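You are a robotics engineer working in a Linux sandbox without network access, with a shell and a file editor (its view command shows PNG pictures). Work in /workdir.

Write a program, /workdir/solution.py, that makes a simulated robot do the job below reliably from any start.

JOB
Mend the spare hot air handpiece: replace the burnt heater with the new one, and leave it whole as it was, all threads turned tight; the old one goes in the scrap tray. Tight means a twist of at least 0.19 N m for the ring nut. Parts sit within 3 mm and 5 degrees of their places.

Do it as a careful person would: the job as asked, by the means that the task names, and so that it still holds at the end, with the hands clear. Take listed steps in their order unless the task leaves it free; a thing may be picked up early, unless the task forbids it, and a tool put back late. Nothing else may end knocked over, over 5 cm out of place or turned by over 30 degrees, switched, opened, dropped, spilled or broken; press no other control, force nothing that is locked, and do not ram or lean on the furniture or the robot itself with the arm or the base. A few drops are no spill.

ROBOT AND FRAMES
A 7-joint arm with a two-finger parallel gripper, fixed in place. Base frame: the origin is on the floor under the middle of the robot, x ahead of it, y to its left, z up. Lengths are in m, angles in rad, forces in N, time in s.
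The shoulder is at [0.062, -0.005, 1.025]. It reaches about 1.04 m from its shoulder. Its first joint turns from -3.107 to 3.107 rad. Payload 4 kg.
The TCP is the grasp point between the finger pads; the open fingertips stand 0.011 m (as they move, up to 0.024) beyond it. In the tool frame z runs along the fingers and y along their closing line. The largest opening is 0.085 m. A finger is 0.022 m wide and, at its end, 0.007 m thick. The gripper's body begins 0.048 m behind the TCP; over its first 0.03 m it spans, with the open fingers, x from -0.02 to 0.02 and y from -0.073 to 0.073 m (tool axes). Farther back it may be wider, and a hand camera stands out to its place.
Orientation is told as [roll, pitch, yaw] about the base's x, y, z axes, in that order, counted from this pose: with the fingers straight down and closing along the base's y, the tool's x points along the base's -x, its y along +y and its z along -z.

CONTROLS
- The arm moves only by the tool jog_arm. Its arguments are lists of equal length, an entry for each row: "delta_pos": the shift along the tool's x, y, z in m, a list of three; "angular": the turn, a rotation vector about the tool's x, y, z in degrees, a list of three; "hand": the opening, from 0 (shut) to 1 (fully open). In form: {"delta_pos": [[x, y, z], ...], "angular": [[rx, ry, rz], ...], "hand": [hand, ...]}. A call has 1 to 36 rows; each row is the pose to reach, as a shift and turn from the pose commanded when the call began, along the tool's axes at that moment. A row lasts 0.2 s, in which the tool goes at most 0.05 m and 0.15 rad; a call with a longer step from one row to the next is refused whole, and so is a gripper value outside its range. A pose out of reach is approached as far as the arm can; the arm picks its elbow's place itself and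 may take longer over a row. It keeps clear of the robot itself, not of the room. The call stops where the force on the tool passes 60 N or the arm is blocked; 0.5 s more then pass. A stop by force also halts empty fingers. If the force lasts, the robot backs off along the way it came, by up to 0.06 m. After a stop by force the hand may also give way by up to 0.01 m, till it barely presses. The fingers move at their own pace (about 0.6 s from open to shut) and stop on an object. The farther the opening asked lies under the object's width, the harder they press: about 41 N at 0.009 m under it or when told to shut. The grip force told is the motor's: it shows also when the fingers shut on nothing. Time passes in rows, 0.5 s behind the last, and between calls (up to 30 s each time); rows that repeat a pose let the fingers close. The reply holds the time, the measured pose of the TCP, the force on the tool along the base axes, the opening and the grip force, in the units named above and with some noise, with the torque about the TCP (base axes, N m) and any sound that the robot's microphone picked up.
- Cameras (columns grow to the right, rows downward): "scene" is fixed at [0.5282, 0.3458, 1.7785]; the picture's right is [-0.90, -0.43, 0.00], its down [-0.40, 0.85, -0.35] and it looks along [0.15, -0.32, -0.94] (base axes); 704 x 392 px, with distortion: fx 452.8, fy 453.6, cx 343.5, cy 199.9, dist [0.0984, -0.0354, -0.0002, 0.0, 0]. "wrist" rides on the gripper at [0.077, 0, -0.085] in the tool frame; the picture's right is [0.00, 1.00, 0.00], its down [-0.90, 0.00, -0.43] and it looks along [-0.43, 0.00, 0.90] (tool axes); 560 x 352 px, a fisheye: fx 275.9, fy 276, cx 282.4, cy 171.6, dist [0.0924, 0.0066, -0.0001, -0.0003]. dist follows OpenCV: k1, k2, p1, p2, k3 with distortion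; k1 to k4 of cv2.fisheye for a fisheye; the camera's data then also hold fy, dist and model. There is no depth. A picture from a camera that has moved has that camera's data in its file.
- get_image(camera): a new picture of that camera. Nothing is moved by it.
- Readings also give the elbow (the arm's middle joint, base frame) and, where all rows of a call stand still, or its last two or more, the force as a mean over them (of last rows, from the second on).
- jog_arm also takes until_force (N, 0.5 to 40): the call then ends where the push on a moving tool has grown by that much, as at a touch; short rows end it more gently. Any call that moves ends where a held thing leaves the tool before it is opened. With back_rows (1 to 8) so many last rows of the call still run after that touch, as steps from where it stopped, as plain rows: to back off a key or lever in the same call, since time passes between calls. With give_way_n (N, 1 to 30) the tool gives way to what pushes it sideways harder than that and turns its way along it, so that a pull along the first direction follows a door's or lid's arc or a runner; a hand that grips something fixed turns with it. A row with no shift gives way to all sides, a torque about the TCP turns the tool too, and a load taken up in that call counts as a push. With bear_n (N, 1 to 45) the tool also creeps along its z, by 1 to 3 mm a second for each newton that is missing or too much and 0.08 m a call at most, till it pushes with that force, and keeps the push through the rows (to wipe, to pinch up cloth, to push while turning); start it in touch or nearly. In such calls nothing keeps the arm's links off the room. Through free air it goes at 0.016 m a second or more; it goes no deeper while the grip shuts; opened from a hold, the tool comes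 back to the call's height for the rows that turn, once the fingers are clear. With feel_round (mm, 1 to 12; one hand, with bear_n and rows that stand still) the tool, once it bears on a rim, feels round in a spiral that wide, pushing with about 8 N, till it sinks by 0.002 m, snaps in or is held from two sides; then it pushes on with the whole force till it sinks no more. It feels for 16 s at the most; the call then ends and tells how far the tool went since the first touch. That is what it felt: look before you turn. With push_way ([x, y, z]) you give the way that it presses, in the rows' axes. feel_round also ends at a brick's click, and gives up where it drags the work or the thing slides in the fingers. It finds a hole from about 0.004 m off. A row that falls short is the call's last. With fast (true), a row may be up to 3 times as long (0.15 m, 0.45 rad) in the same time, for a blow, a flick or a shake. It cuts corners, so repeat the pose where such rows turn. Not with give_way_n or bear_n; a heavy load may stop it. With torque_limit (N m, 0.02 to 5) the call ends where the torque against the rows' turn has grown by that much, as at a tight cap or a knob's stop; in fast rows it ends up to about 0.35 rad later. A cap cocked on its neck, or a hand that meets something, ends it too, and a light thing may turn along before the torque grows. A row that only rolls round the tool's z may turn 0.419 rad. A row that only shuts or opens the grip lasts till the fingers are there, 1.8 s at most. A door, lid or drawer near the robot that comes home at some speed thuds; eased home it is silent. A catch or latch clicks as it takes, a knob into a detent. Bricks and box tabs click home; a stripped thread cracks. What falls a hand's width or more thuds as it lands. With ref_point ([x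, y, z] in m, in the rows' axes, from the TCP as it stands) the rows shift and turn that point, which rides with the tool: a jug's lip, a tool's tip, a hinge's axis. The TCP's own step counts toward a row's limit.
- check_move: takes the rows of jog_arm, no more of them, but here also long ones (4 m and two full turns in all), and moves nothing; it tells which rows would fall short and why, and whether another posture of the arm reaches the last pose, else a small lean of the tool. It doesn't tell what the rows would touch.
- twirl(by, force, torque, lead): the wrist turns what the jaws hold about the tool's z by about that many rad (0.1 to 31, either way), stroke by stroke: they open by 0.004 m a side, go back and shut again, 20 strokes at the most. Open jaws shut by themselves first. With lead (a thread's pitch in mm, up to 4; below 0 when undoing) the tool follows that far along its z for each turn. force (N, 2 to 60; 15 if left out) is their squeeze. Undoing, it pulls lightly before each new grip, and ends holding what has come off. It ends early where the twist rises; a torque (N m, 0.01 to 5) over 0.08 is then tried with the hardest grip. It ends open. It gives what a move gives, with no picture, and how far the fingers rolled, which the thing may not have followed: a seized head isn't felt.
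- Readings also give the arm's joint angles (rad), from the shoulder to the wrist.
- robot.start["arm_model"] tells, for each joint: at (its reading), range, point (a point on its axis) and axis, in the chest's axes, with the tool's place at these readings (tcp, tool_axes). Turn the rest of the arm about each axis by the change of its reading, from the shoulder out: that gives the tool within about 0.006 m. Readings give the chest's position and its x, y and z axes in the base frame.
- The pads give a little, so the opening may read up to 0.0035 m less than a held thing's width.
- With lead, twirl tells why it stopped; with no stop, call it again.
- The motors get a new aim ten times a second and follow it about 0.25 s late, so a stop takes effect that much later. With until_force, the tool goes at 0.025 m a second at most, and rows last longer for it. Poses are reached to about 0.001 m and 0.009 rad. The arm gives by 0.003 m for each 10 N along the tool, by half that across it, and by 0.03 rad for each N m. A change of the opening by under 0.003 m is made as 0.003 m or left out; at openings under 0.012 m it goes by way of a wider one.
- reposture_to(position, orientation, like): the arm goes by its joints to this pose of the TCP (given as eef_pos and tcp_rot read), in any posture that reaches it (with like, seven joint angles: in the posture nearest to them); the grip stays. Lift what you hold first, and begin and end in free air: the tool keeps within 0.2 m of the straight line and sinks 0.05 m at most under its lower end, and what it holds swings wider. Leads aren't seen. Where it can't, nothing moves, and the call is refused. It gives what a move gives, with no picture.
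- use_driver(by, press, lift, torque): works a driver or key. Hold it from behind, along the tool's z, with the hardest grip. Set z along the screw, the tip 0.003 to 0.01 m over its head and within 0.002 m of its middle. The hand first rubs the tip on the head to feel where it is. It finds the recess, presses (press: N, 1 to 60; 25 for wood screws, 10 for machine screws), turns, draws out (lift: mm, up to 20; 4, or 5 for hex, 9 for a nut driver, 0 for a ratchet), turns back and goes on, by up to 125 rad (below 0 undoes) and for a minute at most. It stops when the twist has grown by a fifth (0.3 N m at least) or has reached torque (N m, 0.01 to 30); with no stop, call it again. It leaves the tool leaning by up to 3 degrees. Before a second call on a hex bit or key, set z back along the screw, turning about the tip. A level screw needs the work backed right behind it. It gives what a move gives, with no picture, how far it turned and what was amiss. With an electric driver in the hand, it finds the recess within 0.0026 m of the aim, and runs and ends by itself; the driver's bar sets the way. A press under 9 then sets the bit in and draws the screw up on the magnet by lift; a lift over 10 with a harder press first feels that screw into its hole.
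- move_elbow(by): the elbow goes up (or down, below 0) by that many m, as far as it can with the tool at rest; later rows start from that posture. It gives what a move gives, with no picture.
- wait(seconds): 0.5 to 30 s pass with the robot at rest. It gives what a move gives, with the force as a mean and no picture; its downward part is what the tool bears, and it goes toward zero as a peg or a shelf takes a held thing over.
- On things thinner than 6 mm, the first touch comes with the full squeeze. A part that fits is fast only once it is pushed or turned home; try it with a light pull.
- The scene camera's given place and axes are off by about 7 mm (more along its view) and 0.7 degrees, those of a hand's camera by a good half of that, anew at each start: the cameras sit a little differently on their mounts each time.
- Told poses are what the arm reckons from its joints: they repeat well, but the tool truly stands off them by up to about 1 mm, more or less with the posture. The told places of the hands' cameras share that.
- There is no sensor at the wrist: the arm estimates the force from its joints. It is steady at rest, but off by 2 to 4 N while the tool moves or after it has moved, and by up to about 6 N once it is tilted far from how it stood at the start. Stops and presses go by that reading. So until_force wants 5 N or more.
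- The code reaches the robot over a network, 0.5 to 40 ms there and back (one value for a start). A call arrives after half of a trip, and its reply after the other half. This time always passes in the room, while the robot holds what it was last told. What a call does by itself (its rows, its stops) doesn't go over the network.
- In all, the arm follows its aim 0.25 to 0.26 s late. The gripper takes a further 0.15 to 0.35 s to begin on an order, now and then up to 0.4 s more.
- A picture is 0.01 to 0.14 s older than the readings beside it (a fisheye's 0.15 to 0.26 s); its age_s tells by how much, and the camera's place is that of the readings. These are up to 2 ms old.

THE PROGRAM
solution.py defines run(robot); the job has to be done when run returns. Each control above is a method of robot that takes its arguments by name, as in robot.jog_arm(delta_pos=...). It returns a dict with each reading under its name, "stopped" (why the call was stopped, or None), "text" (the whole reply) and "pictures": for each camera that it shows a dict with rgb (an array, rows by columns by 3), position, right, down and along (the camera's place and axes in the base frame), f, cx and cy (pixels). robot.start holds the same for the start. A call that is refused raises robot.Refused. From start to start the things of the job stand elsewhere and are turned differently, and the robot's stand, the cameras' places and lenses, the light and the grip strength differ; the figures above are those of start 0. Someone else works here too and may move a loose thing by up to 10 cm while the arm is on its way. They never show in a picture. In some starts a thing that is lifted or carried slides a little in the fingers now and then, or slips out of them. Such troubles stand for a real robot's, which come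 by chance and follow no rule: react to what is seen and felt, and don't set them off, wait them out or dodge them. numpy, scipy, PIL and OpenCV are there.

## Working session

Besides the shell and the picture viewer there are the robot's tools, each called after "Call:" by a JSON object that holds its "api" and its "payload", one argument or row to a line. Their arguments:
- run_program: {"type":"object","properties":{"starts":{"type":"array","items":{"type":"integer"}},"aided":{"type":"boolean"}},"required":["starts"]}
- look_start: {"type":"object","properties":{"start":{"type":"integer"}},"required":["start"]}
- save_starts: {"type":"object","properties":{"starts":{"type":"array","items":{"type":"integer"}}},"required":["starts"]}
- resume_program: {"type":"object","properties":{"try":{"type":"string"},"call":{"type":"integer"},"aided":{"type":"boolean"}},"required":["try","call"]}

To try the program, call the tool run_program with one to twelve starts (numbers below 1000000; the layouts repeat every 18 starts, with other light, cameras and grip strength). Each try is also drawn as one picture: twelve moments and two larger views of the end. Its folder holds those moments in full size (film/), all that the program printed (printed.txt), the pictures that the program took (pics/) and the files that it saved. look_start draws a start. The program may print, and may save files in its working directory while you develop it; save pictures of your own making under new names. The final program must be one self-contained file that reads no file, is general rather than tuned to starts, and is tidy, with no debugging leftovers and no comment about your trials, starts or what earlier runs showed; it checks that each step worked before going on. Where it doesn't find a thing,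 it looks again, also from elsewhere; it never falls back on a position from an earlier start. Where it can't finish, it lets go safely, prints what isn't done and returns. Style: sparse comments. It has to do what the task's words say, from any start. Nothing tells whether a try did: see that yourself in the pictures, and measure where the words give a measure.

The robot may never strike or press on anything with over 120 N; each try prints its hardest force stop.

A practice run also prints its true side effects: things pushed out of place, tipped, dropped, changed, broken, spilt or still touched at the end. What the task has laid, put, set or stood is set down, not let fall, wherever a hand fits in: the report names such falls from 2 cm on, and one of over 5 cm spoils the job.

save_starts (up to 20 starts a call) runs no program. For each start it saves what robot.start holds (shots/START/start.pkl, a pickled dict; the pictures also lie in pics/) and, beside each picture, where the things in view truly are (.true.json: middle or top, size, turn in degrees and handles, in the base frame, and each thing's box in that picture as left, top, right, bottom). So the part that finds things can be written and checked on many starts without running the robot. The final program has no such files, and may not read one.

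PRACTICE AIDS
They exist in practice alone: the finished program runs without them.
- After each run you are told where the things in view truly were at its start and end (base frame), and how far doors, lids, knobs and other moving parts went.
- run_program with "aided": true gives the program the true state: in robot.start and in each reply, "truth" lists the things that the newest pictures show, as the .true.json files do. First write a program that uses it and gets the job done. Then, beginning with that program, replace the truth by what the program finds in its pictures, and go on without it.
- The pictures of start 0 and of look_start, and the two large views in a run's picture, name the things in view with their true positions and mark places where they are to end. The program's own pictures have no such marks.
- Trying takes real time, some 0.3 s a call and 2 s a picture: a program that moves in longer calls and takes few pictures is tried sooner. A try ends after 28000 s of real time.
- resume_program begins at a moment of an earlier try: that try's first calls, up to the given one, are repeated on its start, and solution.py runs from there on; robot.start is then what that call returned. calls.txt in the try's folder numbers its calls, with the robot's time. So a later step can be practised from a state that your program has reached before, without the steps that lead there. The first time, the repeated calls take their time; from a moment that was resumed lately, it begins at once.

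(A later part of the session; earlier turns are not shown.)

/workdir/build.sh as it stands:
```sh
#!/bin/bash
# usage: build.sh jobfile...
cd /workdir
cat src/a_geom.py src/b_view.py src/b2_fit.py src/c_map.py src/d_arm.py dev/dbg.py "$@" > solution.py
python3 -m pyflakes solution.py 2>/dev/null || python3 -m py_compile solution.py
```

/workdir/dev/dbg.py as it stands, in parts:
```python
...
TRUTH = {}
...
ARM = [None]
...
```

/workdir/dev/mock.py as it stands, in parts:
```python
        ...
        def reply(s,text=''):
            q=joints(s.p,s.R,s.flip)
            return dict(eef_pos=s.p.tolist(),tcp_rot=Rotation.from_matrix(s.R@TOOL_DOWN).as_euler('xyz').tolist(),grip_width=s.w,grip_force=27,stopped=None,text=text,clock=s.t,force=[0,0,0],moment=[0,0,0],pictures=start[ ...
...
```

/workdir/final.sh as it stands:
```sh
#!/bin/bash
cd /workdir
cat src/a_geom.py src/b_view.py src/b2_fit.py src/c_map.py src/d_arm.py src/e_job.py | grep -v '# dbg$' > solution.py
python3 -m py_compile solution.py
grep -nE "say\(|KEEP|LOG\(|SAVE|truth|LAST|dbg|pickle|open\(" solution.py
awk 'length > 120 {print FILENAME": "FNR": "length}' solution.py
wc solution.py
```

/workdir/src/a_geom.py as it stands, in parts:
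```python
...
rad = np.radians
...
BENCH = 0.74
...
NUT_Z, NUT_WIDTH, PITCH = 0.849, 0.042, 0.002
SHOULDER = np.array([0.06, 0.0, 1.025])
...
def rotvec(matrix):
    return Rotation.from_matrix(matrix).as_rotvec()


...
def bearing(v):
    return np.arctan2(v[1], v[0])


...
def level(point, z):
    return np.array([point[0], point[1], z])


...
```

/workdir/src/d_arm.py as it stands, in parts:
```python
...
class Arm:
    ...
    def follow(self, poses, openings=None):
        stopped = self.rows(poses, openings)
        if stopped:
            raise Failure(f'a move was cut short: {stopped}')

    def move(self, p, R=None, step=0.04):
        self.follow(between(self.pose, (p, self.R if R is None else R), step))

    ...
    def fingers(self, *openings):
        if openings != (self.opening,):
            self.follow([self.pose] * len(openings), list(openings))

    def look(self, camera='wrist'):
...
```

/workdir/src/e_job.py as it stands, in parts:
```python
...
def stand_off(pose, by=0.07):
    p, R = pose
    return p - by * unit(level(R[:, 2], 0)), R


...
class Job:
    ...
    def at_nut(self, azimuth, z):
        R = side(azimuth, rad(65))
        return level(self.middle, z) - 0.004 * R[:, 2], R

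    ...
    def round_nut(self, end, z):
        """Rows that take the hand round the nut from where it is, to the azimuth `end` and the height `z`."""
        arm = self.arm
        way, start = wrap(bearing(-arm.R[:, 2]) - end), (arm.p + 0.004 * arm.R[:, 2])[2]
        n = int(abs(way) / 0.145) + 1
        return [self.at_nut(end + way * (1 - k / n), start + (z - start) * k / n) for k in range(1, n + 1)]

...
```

Call:
{"api": "resume_program", "payload": {
  "try": "041_start415",
  "call": 298,
  "aided": true
}}

```text
start 415: the program ran to its end; ended at 628 s after 100 calls; force stops 0; side effects: none; picture: runs/045_start415/film.png
truly, at the start (base frame, m): steel barrel middle [0.595, -0.093, 0.896], turned -135.0 degrees; heat guard middle [0.595, -0.093, 0.879], turned -135.0 degrees; new heater middle [0.673, -0.174, 0.749], turned 5.0 degrees; ring nut middle [0.595, -0.093, 0.849], turned -135.0 degrees; air nozzle middle [0.595, -0.093, 0.953], turned -135.0 degrees; scrap top [0.629, 0.098, 0.744], turned -128.0 degrees
truly, at the end (base frame, m): steel barrel middle [0.595, -0.093, 0.896], turned -134.0 degrees; heat guard middle [0.595, -0.093, 0.879], turned -80.0 degrees; ring nut middle [0.595, -0.093, 0.849], turned -80.0 degrees; air nozzle middle [0.595, -0.093, 0.953], turned -134.0 degrees; burnt heater middle [0.627, 0.096, 0.753], turned 143.0 degrees; scrap top [0.629, 0.098, 0.744], turned -128.0 degrees; scrap tray middle [0.629, 0.098, 0.755], turned -128.0 degrees; heater stand middle [0.75, 0.035, 0.748], turned -135.0 degrees; leaflet middle [0.755, -0.358, 0.873], turned -139.0 degrees
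before [0.595, -0.093, 0.849] -104.0
sweep 0.056 width 0.0561 grip 0.1 yaw []
   M [-0.34, -0.13, -0.06, -0.03, -0.01, -0.09, -0.11, -0.1, -0.16, -0.23, -0.15, -0.09, -0.06, -0.05, -0.27, -0.11, -0.23] -0.12
   L [0.03, 0.1, 0.12, 0.12, 0.01, 0.05, 0.08, 0.12, -0.02, 0.08, 0.08, 0.21, 0.04, 0.07, 0.11, -0.03, 0.06] 0.07
sweep 0.0 width 0.0429 grip 40.0 yaw [-104.0, -103.0, -102.0, -100.0, -99.0, -97.0, -96.0, -94.0, -92.0]
   M [-0.15, -0.48, -0.45, -0.46, -0.39, -0.28, -0.31, -0.27, -0.4, -0.41, -0.38, -0.31, -0.36, -0.45, -0.29, -0.27, -0.38] -0.36
   L [0.01, -0.17, -0.37, -0.11, -0.38, -0.24, -0.38, -0.28, -0.39, -0.19, -0.39, -0.23, -0.33, -0.3, -0.14, -0.17, -0.21] -0.27
sweep 0.0 width 0.0416 grip 40.6 yaw [-92.0, -91.0, -89.0, -88.0, -86.0, -85.0, -83.0, -82.0, -80.0]
   M [-0.34, -0.32, -0.22, -0.21, -0.37, -0.28, -0.17, -0.17, -0.14, -0.02, -0.19, -0.19, -0.21, -0.21, -0.19, -0.06, -0.04] -0.18
   L [-0.0, -0.11, -0.07, -0.21, -0.08, -0.22, -0.09, -0.22, 0.0, -0.1, -0.26, -0.1, -0.2, -0.05, -0.12, -0.15, -0.03] -0.13
```

```bash
cd /workdir && cat > dev/measure_job.py <<'EOF'


def run(robot):
    job = Job(robot); arm = job.arm
    ARM[0] = arm
    arm.look()
    job.middle = level(TRUTH['ring nut']['centre'], BENCH); z = NUT_Z
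    az0 = bearing(job.middle - SHOULDER) + rad(110)
    print('before', TRUTH['ring nut']['centre'], TRUTH['ring nut']['yaw'])
    arm.fingers(0.066)
    pose = job.at_nut(az0, z)
    arm.move(*stand_off(pose), step=0.02)
    arm.move(*pose, step=0.02)
    def sweep(w, sign):
        a = az0 + rad(30) * (sign < 0)
        rows = job.round_nut(a, z)
        arm.follow([arm.pose] + rows + rows[-1:] * 2, [0.056] * (len(rows) + 2) + [w])
        M, L = [], []
        for k in range(1, 11):
            arm.follow([job.at_nut(a + sign * rad(3 * k), z)] * 2)
            M.append(arm.reply['moment'][2]); L.append(rotvec(arm.rot @ arm.R.T)[2] / 0.03)
        arm.look()
        print('sweep', w, sign, 'grip', round(arm.reply['grip_force']), 'nut', TRUTH['ring nut']['centre'][2], TRUTH['ring nut']['yaw'], 'M', np.mean(M).round(2), 'L', np.mean(L).round(2), np.round((np.array(M) + L) / 2, 2).tolist())
    sweep(0.056, -1); sweep(0.056, 1)
    sweep(0.0, -1)
    for _ in range(4): sweep(0.0, 1)
    for _ in range(6): sweep(0.0, -1)
    for _ in range(2): sweep(0.0, 1)
    arm.fingers(0.066)
    arm.move(*stand_off(arm.pose), step=0.02)
EOF
./build.sh src/e_job.py dev/measure_job.py
```

```text
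(no output)
```

Call:
{"api": "resume_program", "payload": {
  "try": "041_start422",
  "call": 12,
  "aided": true
}}

```text
start 422: the program ran to its end; ended at 237 s after 202 calls; force stops 0; side effects: none; picture: runs/046_start422/film.png
truly, at the start (base frame, m): steel barrel middle [0.63, -0.057, 0.896], turned -135.0 degrees; heat guard middle [0.63, -0.057, 0.879], turned -135.0 degrees; new heater middle [0.595, -0.125, 0.755], turned -173.0 degrees; ring nut middle [0.63, -0.057, 0.849], turned -135.0 degrees; air nozzle middle [0.63, -0.057, 0.953], turned -135.0 degrees; scrap top [0.708, 0.141, 0.744], turned -132.0 degrees
truly, at the end (base frame, m): steel barrel middle [0.63, -0.057, 0.896], turned -135.0 degrees; heat guard middle [0.63, -0.057, 0.88], turned -74.0 degrees; new heater middle [0.595, -0.125, 0.755], turned -173.0 degrees; ring nut middle [0.63, -0.057, 0.849], turned -74.0 degrees; air nozzle middle [0.63, -0.057, 0.953], turned -135.0 degrees; scrap top [0.708, 0.141, 0.744], turned -132.0 degrees; scrap tray middle [0.708, 0.141, 0.755], turned -132.0 degrees; heater stand middle [0.786, 0.07, 0.748], turned -135.0 degrees; leaflet middle [0.807, -0.28, 0.873], turned -147.0 degrees
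before [0.63, -0.057, 0.849] -135.0
sweep 0.056 -1 grip 0 nut 0.849 -135.0 M -0.05 L 0.03 [-0.01, -0.03, 0.01, 0.01, -0.09, 0.08, 0.08, -0.04, -0.09, -0.0]
sweep 0.056 1 grip 0 nut 0.849 -135.0 M 0.0 L -0.02 [0.03, 0.07, 0.0, 0.13, 0.07, -0.01, -0.22, -0.04, -0.1, -0.0]
sweep 0.0 -1 grip 41 nut 0.849 -135.0 M 0.54 L 0.65 [0.56, 0.45, 0.41, 0.29, 0.55, 0.81, 0.93, 0.8, 0.58, 0.56]
sweep 0.0 1 grip 40 nut 0.849 -105.0 M -0.47 L -0.22 [-0.45, -0.51, -0.47, -0.36, -0.48, -0.3, -0.3, -0.26, -0.14, -0.15]
sweep 0.0 1 grip 41 nut 0.849 -74.0 M -0.25 L -0.01 [-0.19, -0.08, -0.08, -0.01, -0.04, -0.11, -0.16, -0.3, -0.22, -0.1]
sweep 0.0 1 grip 41 nut 0.849 -44.0 M -0.29 L -0.02 [-0.17, -0.18, -0.37, -0.26, -0.13, -0.09, -0.07, -0.08, -0.03, -0.18]
sweep 0.0 1 grip 41 nut 0.849 -13.0 M -0.21 L 0.07 [-0.16, -0.13, -0.04, -0.06, -0.06, -0.11, -0.07, -0.01, -0.09, 0.01]
sweep 0.0 -1 grip 40 nut 0.849 -42.0 M -0.22 L -0.02 [-0.03, -0.11, -0.17, -0.15, -0.23, -0.15, -0.15, -0.12, 0.04, -0.11]
sweep 0.0 -1 grip 40 nut 0.849 -71.0 M -0.16 L 0.06 [-0.18, -0.2, -0.0, 0.05, 0.0, -0.05, 0.03, -0.07, -0.04, -0.06]
sweep 0.0 -1 grip 41 nut 0.849 -100.0 M 0.03 L -0.01 [0.01, 0.1, 0.1, 0.09, -0.02, -0.07, -0.09, -0.02, -0.01, 0.02]
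sweep 0.0 -1 grip 41 nut 0.849 -128.0 M -0.25 L 0.12 [-0.26, -0.15, -0.22, -0.13, -0.14, 0.02, 0.06, 0.06, 0.06, 0.03]
sweep 0.0 -1 grip 41 nut 0.849 -135.0 M 0.62 L 0.59 [0.25, 0.24, 0.26, 0.35, 0.68, 0.9, 0.98, 0.82, 0.82, 0.76]
sweep 0.0 -1 grip 40 nut 0.849 -135.0 M 0.6 L 0.62 [0.34, 0.24, 0.34, 0.27, 0.58, 1.0, 1.07, 0.83, 0.76, 0.65]
sweep 0.0 1 grip 41 nut 0.849 -105.0 M -0.18 L -0.22 [-0.28, -0.3, -0.26, -0.15, -0.29, -0.32, -0.13, -0.14, -0.07, -0.06]
sweep 0.0 1 grip 41 nut 0.849 -74.0 M -0.19 L -0.05 [-0.17, -0.2, -0.08, -0.16, -0.1, -0.12, -0.25, -0.09, 0.01, -0.06]
```

Call:
{"api": "resume_program", "payload": {
  "try": "041_start422",
  "call": 328,
  "aided": true
}}

```text
start 422: the program ran to its end; ended at 804 s after 202 calls; force stops 0; side effects: none; picture: runs/047_start422/film.png
truly, at the start (base frame, m): steel barrel middle [0.63, -0.057, 0.896], turned -135.0 degrees; heat guard middle [0.63, -0.057, 0.879], turned -135.0 degrees; new heater middle [0.595, -0.125, 0.755], turned -173.0 degrees; ring nut middle [0.63, -0.057, 0.849], turned -135.0 degrees; air nozzle middle [0.63, -0.057, 0.953], turned -135.0 degrees; scrap top [0.708, 0.141, 0.744], turned -132.0 degrees
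truly, at the end (base frame, m): steel barrel middle [0.63, -0.058, 0.896], turned -135.0 degrees; heat guard middle [0.63, -0.057, 0.88], turned 49.0 degrees; ring nut middle [0.63, -0.057, 0.849], turned 49.0 degrees; air nozzle middle [0.63, -0.058, 0.953], turned -135.0 degrees; burnt heater middle [0.706, 0.144, 0.754], turned 131.0 degrees; scrap top [0.708, 0.14, 0.744], turned -132.0 degrees; scrap tray middle [0.708, 0.14, 0.755], turned -132.0 degrees; heater stand middle [0.786, 0.07, 0.748], turned -135.0 degrees; leaflet middle [0.807, -0.28, 0.873], turned -147.0 degrees
before [0.63, -0.057, 0.849] -11.0
sweep 0.056 -1 grip 0 nut 0.849 -11.0 M -0.08 L -0.0 [0.04, 0.15, 0.06, -0.02, 0.06, -0.11, -0.17, -0.2, -0.14, -0.12]
sweep 0.056 1 grip 0 nut 0.849 -11.0 M -0.22 L -0.04 [-0.02, -0.14, -0.17, -0.3, -0.16, -0.17, -0.09, -0.05, -0.06, -0.15]
sweep 0.0 -1 grip 41 nut 0.849 -11.0 M 0.63 L 0.64 [0.22, 0.32, 0.37, 0.71, 0.99, 1.04, 0.82, 0.76, 0.57, 0.57]
sweep 0.0 1 grip 40 nut 0.849 19.0 M -0.08 L -0.2 [-0.35, -0.25, -0.19, -0.32, -0.04, -0.08, -0.09, -0.05, -0.03, -0.01]
sweep 0.0 1 grip 40 nut 0.849 49.0 M -0.06 L -0.04 [-0.05, -0.05, -0.13, -0.03, -0.13, -0.07, -0.11, -0.02, 0.04, 0.03]
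sweep 0.0 1 grip 40 nut 0.849 80.0 M -0.07 L -0.03 [-0.09, -0.06, -0.11, -0.03, -0.02, -0.03, -0.07, -0.06, -0.06, 0.0]
sweep 0.0 1 grip 41 nut 0.849 111.0 M -0.1 L -0.02 [0.01, -0.1, -0.06, -0.06, -0.12, -0.09, -0.06, -0.05, 0.06, -0.1]
sweep 0.0 -1 grip 41 nut 0.849 81.0 M -0.16 L 0.03 [-0.03, -0.08, -0.06, -0.1, -0.11, -0.07, -0.04, -0.12, -0.07, 0.01]
sweep 0.0 -1 grip 41 nut 0.849 52.0 M -0.12 L -0.0 [-0.17, -0.16, -0.21, -0.07, -0.03, 0.02, -0.05, -0.04, 0.08, 0.01]
sweep 0.0 -1 grip 41 nut 0.849 23.0 M -0.08 L -0.0 [-0.0, -0.05, -0.16, 0.03, -0.1, 0.03, -0.01, -0.02, -0.09, -0.03]
sweep 0.0 -1 grip 40 nut 0.849 -5.0 M 0.22 L 0.1 [-0.09, 0.02, 0.03, 0.14, 0.23, 0.25, 0.26, 0.3, 0.21, 0.27]
sweep 0.0 -1 grip 40 nut 0.849 -11.0 M 0.63 L 0.68 [0.1, -0.01, 0.28, 0.6, 1.0, 1.21, 1.05, 0.8, 0.81, 0.72]
sweep 0.0 -1 grip 41 nut 0.849 -11.0 M 0.55 L 0.64 [0.03, 0.14, 0.22, 0.76, 1.11, 0.93, 0.98, 0.68, 0.68, 0.42]
sweep 0.0 1 grip 41 nut 0.849 19.0 M -0.14 L -0.21 [-0.46, -0.44, -0.37, -0.2, -0.13, -0.05, -0.12, -0.1, 0.08, 0.09]
sweep 0.0 1 grip 40 nut 0.849 49.0 M 0.06 L -0.11 [-0.06, -0.09, -0.1, -0.06, -0.05, 0.05, -0.02, -0.01, -0.01, 0.08]
```

```bash
cd /workdir && ./final.sh && cmp solution.py tmp/solution_040.py && echo same; ls runs/041_start423/pics | grep png | tr '\n' ' '; python3 - <<'EOF'
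import glob
from PIL import Image
fs = sorted(glob.glob('/workdir/runs/041_start423/pics/*wrist.png'))
ims = [Image.open(f).convert('RGB') for f in fs[6:12]]
W, H = ims[0].size
s = Image.new('RGB', (W*3, H*2))
for i, im in enumerate(ims): s.paste(im, (W*(i%3), H*(i//3)))
s.save('/workdir/tmp/m.png'); print(fs[6:12])
EOF
```

```text
 1499  8458 69517 solution.py
same
000_scene.png 000_wrist.png 005_wrist.png 009_wrist.png 016_wrist.png 019_wrist.png 023_wrist.png 098_wrist.png 117_wrist.png 132_wrist.png 140_wrist.png 145_wrist.png 148_wrist.png 172_wrist.png 176_wrist.png 197_wrist.png 200_wrist.png 330_wrist.png ['/workdir/runs/041_start423/pics/098_wrist.png', '/workdir/runs/041_start423/pics/117_wrist.png', '/workdir/runs/041_start423/pics/132_wrist.png', '/workdir/runs/041_start423/pics/140_wrist.png', '/workdir/runs/041_start423/pics/145_wrist.png', '/workdir/runs/041_start423/pics/148_wrist.png']
```

View /workdir/tmp/m.png

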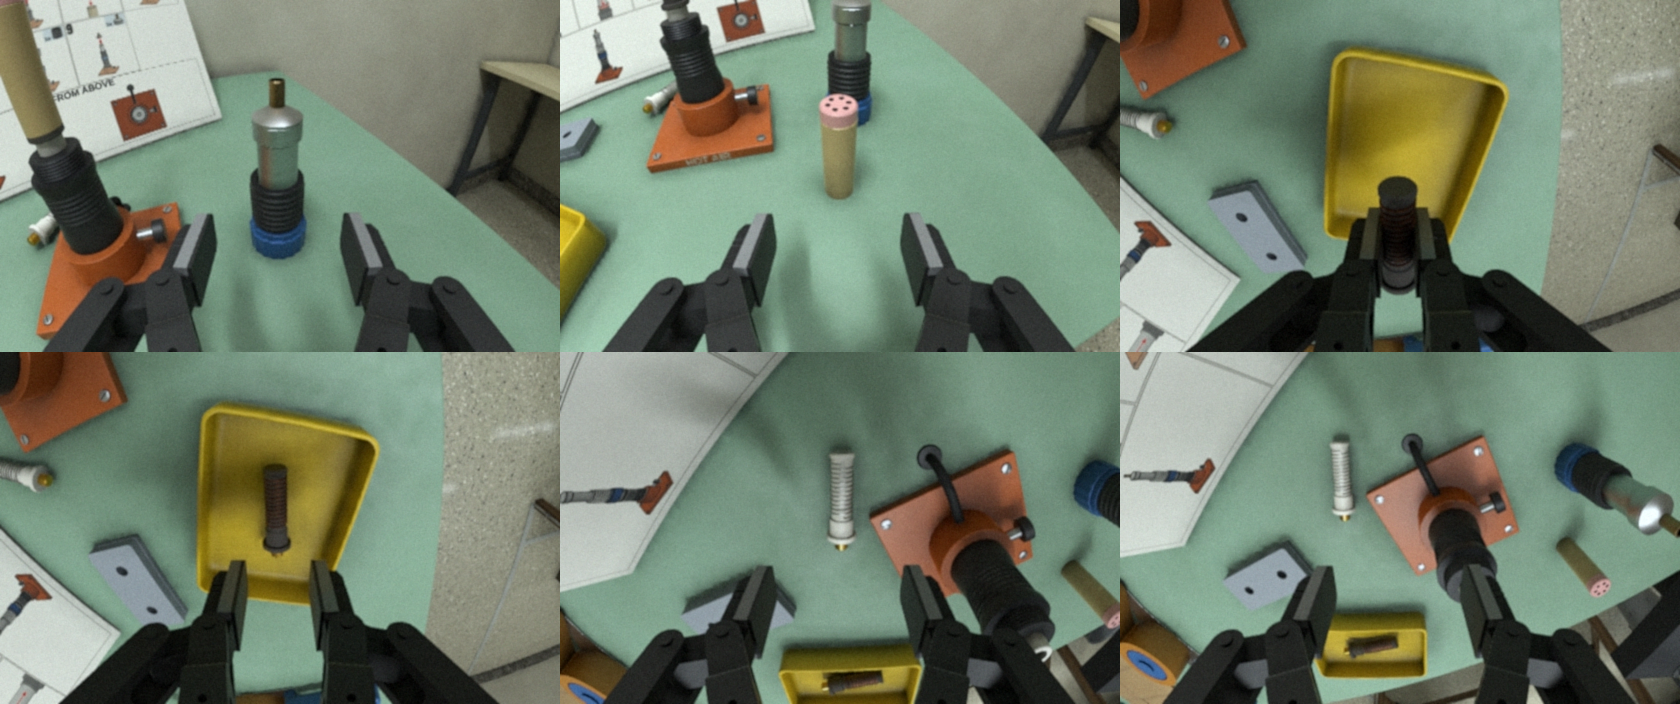

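Call:
{"api": "run_program", "payload": {
  "starts": [426,427,428,429,430,431,5000,7351,12345,54321,271828,987654],
  "aided": false
}}

```text
start 426: the program ran to its end; ended at 531 s after 286 calls; force stops 0; side effects: none; picture: runs/048_start426/film.png
truly, at the start (base frame, m): steel barrel middle [0.665, 0.12, 0.896], turned -135.0 degrees; heat guard middle [0.665, 0.12, 0.879], turned -135.0 degrees; new heater middle [0.542, 0.184, 0.749], turned -145.0 degrees; ring nut middle [0.665, 0.12, 0.849], turned -135.0 degrees; air nozzle middle [0.665, 0.12, 0.953], turned -135.0 degrees; scrap top [0.642, 0.274, 0.744], turned -144.0 degrees
truly, at the end (base frame, m): steel barrel middle [0.666, 0.12, 0.896], turned -135.0 degrees; heat guard middle [0.665, 0.12, 0.879], turned -117.0 degrees; ring nut middle [0.665, 0.12, 0.849], turned -117.0 degrees; air nozzle middle [0.666, 0.12, 0.953], turned -135.0 degrees; burnt heater middle [0.645, 0.271, 0.754], turned 129.0 degrees; scrap top [0.643, 0.274, 0.744], turned -144.0 degrees; scrap tray middle [0.643, 0.274, 0.755], turned -144.0 degrees; heater stand middle [0.821, 0.247, 0.748], turned -135.0 degrees; leaflet middle [0.84, -0.099, 0.873], turned -130.0 degrees
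Done: the heater is replaced, and the ring nut holds a twist of about 0.35 N m.

start 427: the program ran to its end; ended at 579 s after 319 calls; force stops 0; side effects: none; picture: runs/048_start427/film.png
truly, at the start (base frame, m): steel barrel middle [0.665, 0.049, 0.896], turned -135.0 degrees; heat guard middle [0.665, 0.049, 0.879], turned -135.0 degrees; new heater middle [0.736, -0.008, 0.749], turned -174.0 degrees; ring nut middle [0.665, 0.049, 0.849], turned -135.0 degrees; air nozzle middle [0.665, 0.049, 0.953], turned -135.0 degrees; scrap top [0.713, 0.252, 0.744], turned -104.0 degrees
truly, at the end (base frame, m): steel barrel middle [0.666, 0.049, 0.896], turned -135.0 degrees; heat guard middle [0.665, 0.049, 0.879], turned -80.0 degrees; ring nut middle [0.665, 0.049, 0.849], turned -81.0 degrees; air nozzle middle [0.666, 0.049, 0.953], turned -135.0 degrees; burnt heater middle [0.714, 0.248, 0.753], turned 155.0 degrees; scrap top [0.715, 0.251, 0.744], turned -104.0 degrees; scrap tray middle [0.715, 0.251, 0.755], turned -104.0 degrees; heater stand middle [0.821, 0.176, 0.748], turned -135.0 degrees; leaflet middle [0.927, -0.124, 0.873], turned -136.0 degrees
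Done: the heater is replaced, and the ring nut holds a twist of about 0.45 N m.

start 428: the program ran to its end; ended at 534 s after 308 calls; force stops 0; side effects: none; picture: runs/048_start428/film.png
truly, at the start (base frame, m): steel barrel middle [0.355, -0.436, 0.896], turned -180.0 degrees; heat guard middle [0.355, -0.436, 0.879], turned 180.0 degrees; new heater middle [0.411, -0.561, 0.749], turned -38.0 degrees; ring nut middle [0.355, -0.436, 0.849], turned 180.0 degrees; air nozzle middle [0.355, -0.436, 0.953], turned -180.0 degrees; scrap top [0.563, -0.322, 0.744], turned 144.0 degrees
truly, at the end (base frame, m): steel barrel middle [0.355, -0.435, 0.896], turned 178.0 degrees; heat guard middle [0.355, -0.436, 0.879], turned -134.0 degrees; ring nut middle [0.355, -0.436, 0.849], turned -129.0 degrees; air nozzle middle [0.355, -0.435, 0.953], turned 178.0 degrees; burnt heater middle [0.569, -0.321, 0.754], turned 42.0 degrees; scrap top [0.563, -0.322, 0.744], turned 144.0 degrees; scrap tray middle [0.563, -0.322, 0.755], turned 144.0 degrees; heater stand middle [0.555, -0.456, 0.748], turned -180.0 degrees; leaflet middle [0.358, -0.762, 0.873], turned -180.0 degrees
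Done: the heater is replaced, and the ring nut holds a twist of about 0.33 N m.

start 429: the program ran to its end; ended at 548 s after 300 calls; force stops 0; side effects: none; picture: runs/048_start429/film.png
truly, at the start (base frame, m): steel barrel middle [0.665, 0.049, 0.896], turned -135.0 degrees; heat guard middle [0.665, 0.049, 0.879], turned -135.0 degrees; new heater middle [0.729, 0.126, 0.749], turned -63.0 degrees; ring nut middle [0.665, 0.049, 0.849], turned -135.0 degrees; air nozzle middle [0.665, 0.049, 0.953], turned -135.0 degrees; scrap top [0.634, 0.222, 0.744], turned -129.0 degrees
truly, at the end (base frame, m): steel barrel middle [0.665, 0.049, 0.896], turned -135.0 degrees; heat guard middle [0.665, 0.049, 0.879], turned -84.0 degrees; ring nut middle [0.665, 0.049, 0.849], turned -84.0 degrees; air nozzle middle [0.665, 0.049, 0.953], turned -135.0 degrees; burnt heater middle [0.634, 0.221, 0.753], turned 140.0 degrees; scrap top [0.635, 0.222, 0.744], turned -129.0 degrees; scrap tray middle [0.635, 0.222, 0.755], turned -129.0 degrees; heater stand middle [0.821, 0.176, 0.748], turned -135.0 degrees; leaflet middle [0.804, -0.121, 0.873], turned -152.0 degrees
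Done: the heater is replaced, and the ring nut holds a twist of about 0.45 N m.

start 430: the program ran to its end; ended at 594 s after 321 calls; force stops 0; side effects: none; picture: runs/048_start430/film.png
truly, at the start (base frame, m): steel barrel middle [0.665, -0.022, 0.896], turned -135.0 degrees; heat guard middle [0.665, -0.022, 0.879], turned -135.0 degrees; new heater middle [0.783, 0.209, 0.749], turned 30.0 degrees; ring nut middle [0.665, -0.022, 0.849], turned -135.0 degrees; air nozzle middle [0.665, -0.022, 0.953], turned -135.0 degrees; scrap top [0.644, 0.209, 0.744], turned -134.0 degrees
truly, at the end (base frame, m): steel barrel middle [0.665, -0.022, 0.896], turned -134.0 degrees; heat guard middle [0.665, -0.022, 0.879], turned -95.0 degrees; ring nut middle [0.665, -0.022, 0.849], turned -95.0 degrees; air nozzle middle [0.665, -0.022, 0.953], turned -134.0 degrees; burnt heater middle [0.645, 0.206, 0.753], turned 139.0 degrees; scrap top [0.645, 0.209, 0.744], turned -134.0 degrees; scrap tray middle [0.645, 0.209, 0.755], turned -134.0 degrees; heater stand middle [0.821, 0.106, 0.748], turned -135.0 degrees; leaflet middle [0.858, -0.154, 0.873], turned -147.0 degrees
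Done: the heater is replaced, and the ring nut holds a twist of about 0.71 N m.

start 431: the program ran to its end; ended at 529 s after 292 calls; force stops 0; side effects: none; picture: runs/048_start431/film.png
truly, at the start (base frame, m): steel barrel middle [0.665, 0.12, 0.896], turned -135.0 degrees; heat guard middle [0.665, 0.12, 0.879], turned -135.0 degrees; new heater middle [0.615, 0.231, 0.749], turned 50.0 degrees; ring nut middle [0.665, 0.12, 0.849], turned -135.0 degrees; air nozzle middle [0.665, 0.12, 0.953], turned -135.0 degrees; scrap top [0.707, 0.357, 0.744], turned -131.0 degrees
truly, at the end (base frame, m): steel barrel middle [0.666, 0.12, 0.896], turned -135.0 degrees; heat guard middle [0.665, 0.119, 0.879], turned -114.0 degrees; ring nut middle [0.665, 0.12, 0.849], turned -119.0 degrees; air nozzle middle [0.666, 0.12, 0.953], turned -135.0 degrees; burnt heater middle [0.713, 0.355, 0.754], turned 149.0 degrees; scrap top [0.707, 0.357, 0.744], turned -131.0 degrees; scrap tray middle [0.707, 0.357, 0.755], turned -131.0 degrees; heater stand middle [0.821, 0.247, 0.748], turned -135.0 degrees; leaflet middle [0.906, 0.004, 0.873], turned -147.0 degrees
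Done: the heater is replaced, and the ring nut holds a twist of about 0.37 N m.

start 5000: the program ran to its end; ended at 550 s after 313 calls; force stops 0; side effects: none; picture: runs/048_start5000/film.png
truly, at the start (base frame, m): steel barrel middle [0.355, -0.436, 0.896], turned 180.0 degrees; heat guard middle [0.355, -0.436, 0.879], turned 180.0 degrees; new heater middle [0.411, -0.561, 0.749], turned -38.0 degrees; ring nut middle [0.355, -0.436, 0.849], turned 180.0 degrees; air nozzle middle [0.355, -0.436, 0.953], turned 180.0 degrees; scrap top [0.563, -0.322, 0.744], turned 144.0 degrees
truly, at the end (base frame, m): steel barrel middle [0.355, -0.436, 0.896], turned 176.0 degrees; heat guard middle [0.355, -0.436, 0.879], turned -124.0 degrees; ring nut middle [0.355, -0.436, 0.849], turned -128.0 degrees; air nozzle middle [0.355, -0.436, 0.953], turned 176.0 degrees; burnt heater middle [0.561, -0.325, 0.754], turned 41.0 degrees; scrap top [0.563, -0.323, 0.744], turned 144.0 degrees; scrap tray middle [0.563, -0.323, 0.755], turned 144.0 degrees; heater stand middle [0.555, -0.456, 0.748], turned 180.0 degrees; leaflet middle [0.358, -0.762, 0.873], turned -180.0 degrees
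Done: the heater is replaced, and the ring nut holds a twist of about 0.32 N m.

start 7351: the program ran to its end; ended at 595 s after 335 calls; force stops 0; side effects: none; picture: runs/048_start7351/film.png
truly, at the start (base frame, m): steel barrel middle [0.63, -0.057, 0.896], turned -135.0 degrees; heat guard middle [0.63, -0.057, 0.879], turned -135.0 degrees; new heater middle [0.692, 0.048, 0.749], turned -129.0 degrees; ring nut middle [0.63, -0.057, 0.849], turned -135.0 degrees; air nozzle middle [0.63, -0.057, 0.953], turned -135.0 degrees; scrap top [0.631, 0.119, 0.744], turned -145.0 degrees
truly, at the end (base frame, m): steel barrel middle [0.631, -0.057, 0.896], turned -135.0 degrees; heat guard middle [0.63, -0.057, 0.879], turned -94.0 degrees; ring nut middle [0.63, -0.057, 0.849], turned -94.0 degrees; air nozzle middle [0.631, -0.057, 0.953], turned -135.0 degrees; burnt heater middle [0.63, 0.117, 0.754], turned 116.0 degrees; scrap top [0.632, 0.119, 0.744], turned -145.0 degrees; scrap tray middle [0.632, 0.119, 0.755], turned -145.0 degrees; heater stand middle [0.786, 0.07, 0.748], turned -135.0 degrees; leaflet middle [0.791, -0.261, 0.873], turned -144.0 degrees
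Done: the heater is replaced, and the ring nut holds a twist of about 0.30 N m.

start 12345: the program ran to its end; ended at 532 s after 286 calls; force stops 0; side effects: none; picture: runs/048_start12345/film.png
truly, at the start (base frame, m): steel barrel middle [0.665, 0.049, 0.896], turned -135.0 degrees; heat guard middle [0.665, 0.049, 0.879], turned -135.0 degrees; new heater middle [0.729, 0.126, 0.749], turned -63.0 degrees; ring nut middle [0.665, 0.049, 0.849], turned -135.0 degrees; air nozzle middle [0.665, 0.049, 0.953], turned -135.0 degrees; scrap top [0.634, 0.222, 0.744], turned -129.0 degrees
truly, at the end (base frame, m): steel barrel middle [0.665, 0.049, 0.896], turned -133.0 degrees; heat guard middle [0.665, 0.049, 0.879], turned -87.0 degrees; ring nut middle [0.665, 0.049, 0.849], turned -87.0 degrees; air nozzle middle [0.665, 0.049, 0.953], turned -133.0 degrees; burnt heater middle [0.631, 0.221, 0.753], turned 139.0 degrees; scrap top [0.635, 0.222, 0.744], turned -129.0 degrees; scrap tray middle [0.635, 0.222, 0.755], turned -129.0 degrees; heater stand middle [0.821, 0.176, 0.748], turned -135.0 degrees; leaflet middle [0.804, -0.121, 0.873], turned -152.0 degrees
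Done: the heater is replaced, and the ring nut holds a twist of about 0.63 N m.

start 54321: the program ran to its end; ended at 528 s after 290 calls; force stops 0; side effects: none; picture: runs/048_start54321/film.png
truly, at the start (base frame, m): steel barrel middle [0.665, 0.049, 0.896], turned -135.0 degrees; heat guard middle [0.665, 0.049, 0.879], turned -135.0 degrees; new heater middle [0.729, 0.126, 0.749], turned -63.0 degrees; ring nut middle [0.665, 0.049, 0.849], turned -135.0 degrees; air nozzle middle [0.665, 0.049, 0.953], turned -135.0 degrees; scrap top [0.634, 0.222, 0.744], turned -129.0 degrees; scrap tray middle [0.634, 0.222, 0.755], turned -129.0 degrees
truly, at the end (base frame, m): steel barrel middle [0.665, 0.05, 0.896], turned -136.0 degrees; heat guard middle [0.665, 0.049, 0.879], turned -108.0 degrees; ring nut middle [0.665, 0.049, 0.849], turned -108.0 degrees; air nozzle middle [0.665, 0.05, 0.953], turned -136.0 degrees; burnt heater middle [0.633, 0.223, 0.754], turned 140.0 degrees; scrap top [0.635, 0.221, 0.744], turned -129.0 degrees; scrap tray middle [0.635, 0.221, 0.755], turned -129.0 degrees; heater stand middle [0.821, 0.176, 0.748], turned -135.0 degrees; leaflet middle [0.804, -0.121, 0.873], turned -152.0 degrees
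Done: the heater is replaced, and the ring nut holds a twist of about 0.51 N m.

start 271828: the program ran to its end; ended at 569 s after 328 calls; force stops 0; side effects: none; picture: runs/048_start271828/film.png
truly, at the start (base frame, m): steel barrel middle [0.63, -0.057, 0.896], turned -135.0 degrees; heat guard middle [0.63, -0.057, 0.879], turned -135.0 degrees; new heater middle [0.863, -0.02, 0.749], turned -100.0 degrees; ring nut middle [0.63, -0.057, 0.849], turned -135.0 degrees; air nozzle middle [0.63, -0.057, 0.953], turned -135.0 degrees; scrap top [0.653, 0.157, 0.744], turned -143.0 degrees
truly, at the end (base frame, m): steel barrel middle [0.63, -0.057, 0.896], turned -135.0 degrees; heat guard middle [0.63, -0.057, 0.879], turned -100.0 degrees; ring nut middle [0.63, -0.057, 0.849], turned -100.0 degrees; air nozzle middle [0.63, -0.057, 0.953], turned -135.0 degrees; burnt heater middle [0.659, 0.152, 0.753], turned 119.0 degrees; scrap top [0.653, 0.157, 0.744], turned -143.0 degrees; scrap tray middle [0.653, 0.157, 0.755], turned -143.0 degrees; heater stand middle [0.786, 0.07, 0.748], turned -135.0 degrees; leaflet middle [0.843, -0.252, 0.873], turned -134.0 degrees
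Done: the heater is replaced, and the ring nut holds a twist of about 0.41 N m.

start 987654: the program ran to its end; ended at 524 s after 284 calls; force stops 0; side effects: none; picture: runs/048_start987654/film.png
truly, at the start (base frame, m): steel barrel middle [0.665, 0.12, 0.896], turned -135.0 degrees; heat guard middle [0.665, 0.12, 0.879], turned -135.0 degrees; new heater middle [0.542, 0.184, 0.749], turned -145.0 degrees; ring nut middle [0.665, 0.12, 0.849], turned -135.0 degrees; air nozzle middle [0.665, 0.12, 0.953], turned -135.0 degrees; scrap top [0.642, 0.274, 0.744], turned -144.0 degrees
truly, at the end (base frame, m): steel barrel middle [0.665, 0.12, 0.896], turned -135.0 degrees; heat guard middle [0.665, 0.12, 0.879], turned -117.0 degrees; ring nut middle [0.665, 0.12, 0.849], turned -117.0 degrees; air nozzle middle [0.665, 0.12, 0.953], turned -135.0 degrees; burnt heater middle [0.651, 0.267, 0.753], turned 133.0 degrees; scrap top [0.643, 0.275, 0.744], turned -144.0 degrees; scrap tray middle [0.643, 0.275, 0.755], turned -144.0 degrees; heater stand middle [0.821, 0.247, 0.748], turned -135.0 degrees; leaflet middle [0.84, -0.099, 0.873], turned -130.0 degrees
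Done: the heater is replaced, and the ring nut holds a twist of about 0.54 N m.
```

```bash
cd /workdir && ls runs/048_start426/film && python3 - <<'EOF'
import glob
from PIL import Image, ImageDraw
for tag in ('041', '048'):
    ds = sorted(glob.glob(f'/workdir/runs/{tag}_*'))
    ims = []
    for d in ds:
        f = sorted(glob.glob(d + '/film/*'))
        f = [x for x in f if 'wrist' not in x][-1]
        im = Image.open(f).convert('RGB').resize((600, 334))
        ImageDraw.Draw(im).text((4, 4), d.split('_')[-1], fill=(255, 0, 0))
        ims.append(im)
    s = Image.new('RGB', (1800, 334 * 4))
    for i, im in enumerate(ims): s.paste(im, (600 * (i % 3), 334 * (i // 3)))
    s.save(f'/workdir/tmp/end_{tag}.png')
EOF
cat runs/04[018]_*/printed.txt | sort | cut -c1-60 | uniq -c; cmp solution.py runs/048_start426/solution.py && echo "solution.py is the tested file"
```

```text
00_0s.png
01_29s.png
02_54s.png
03_79s.png
04_112s.png
05_148s.png
06_185s.png
07_236s.png
08_298s.png
09_351s.png
10_441s.png
11_531s.png
     25 Done: the heater is replaced, and the ring nut holds a twist
solution.py is the tested file
```

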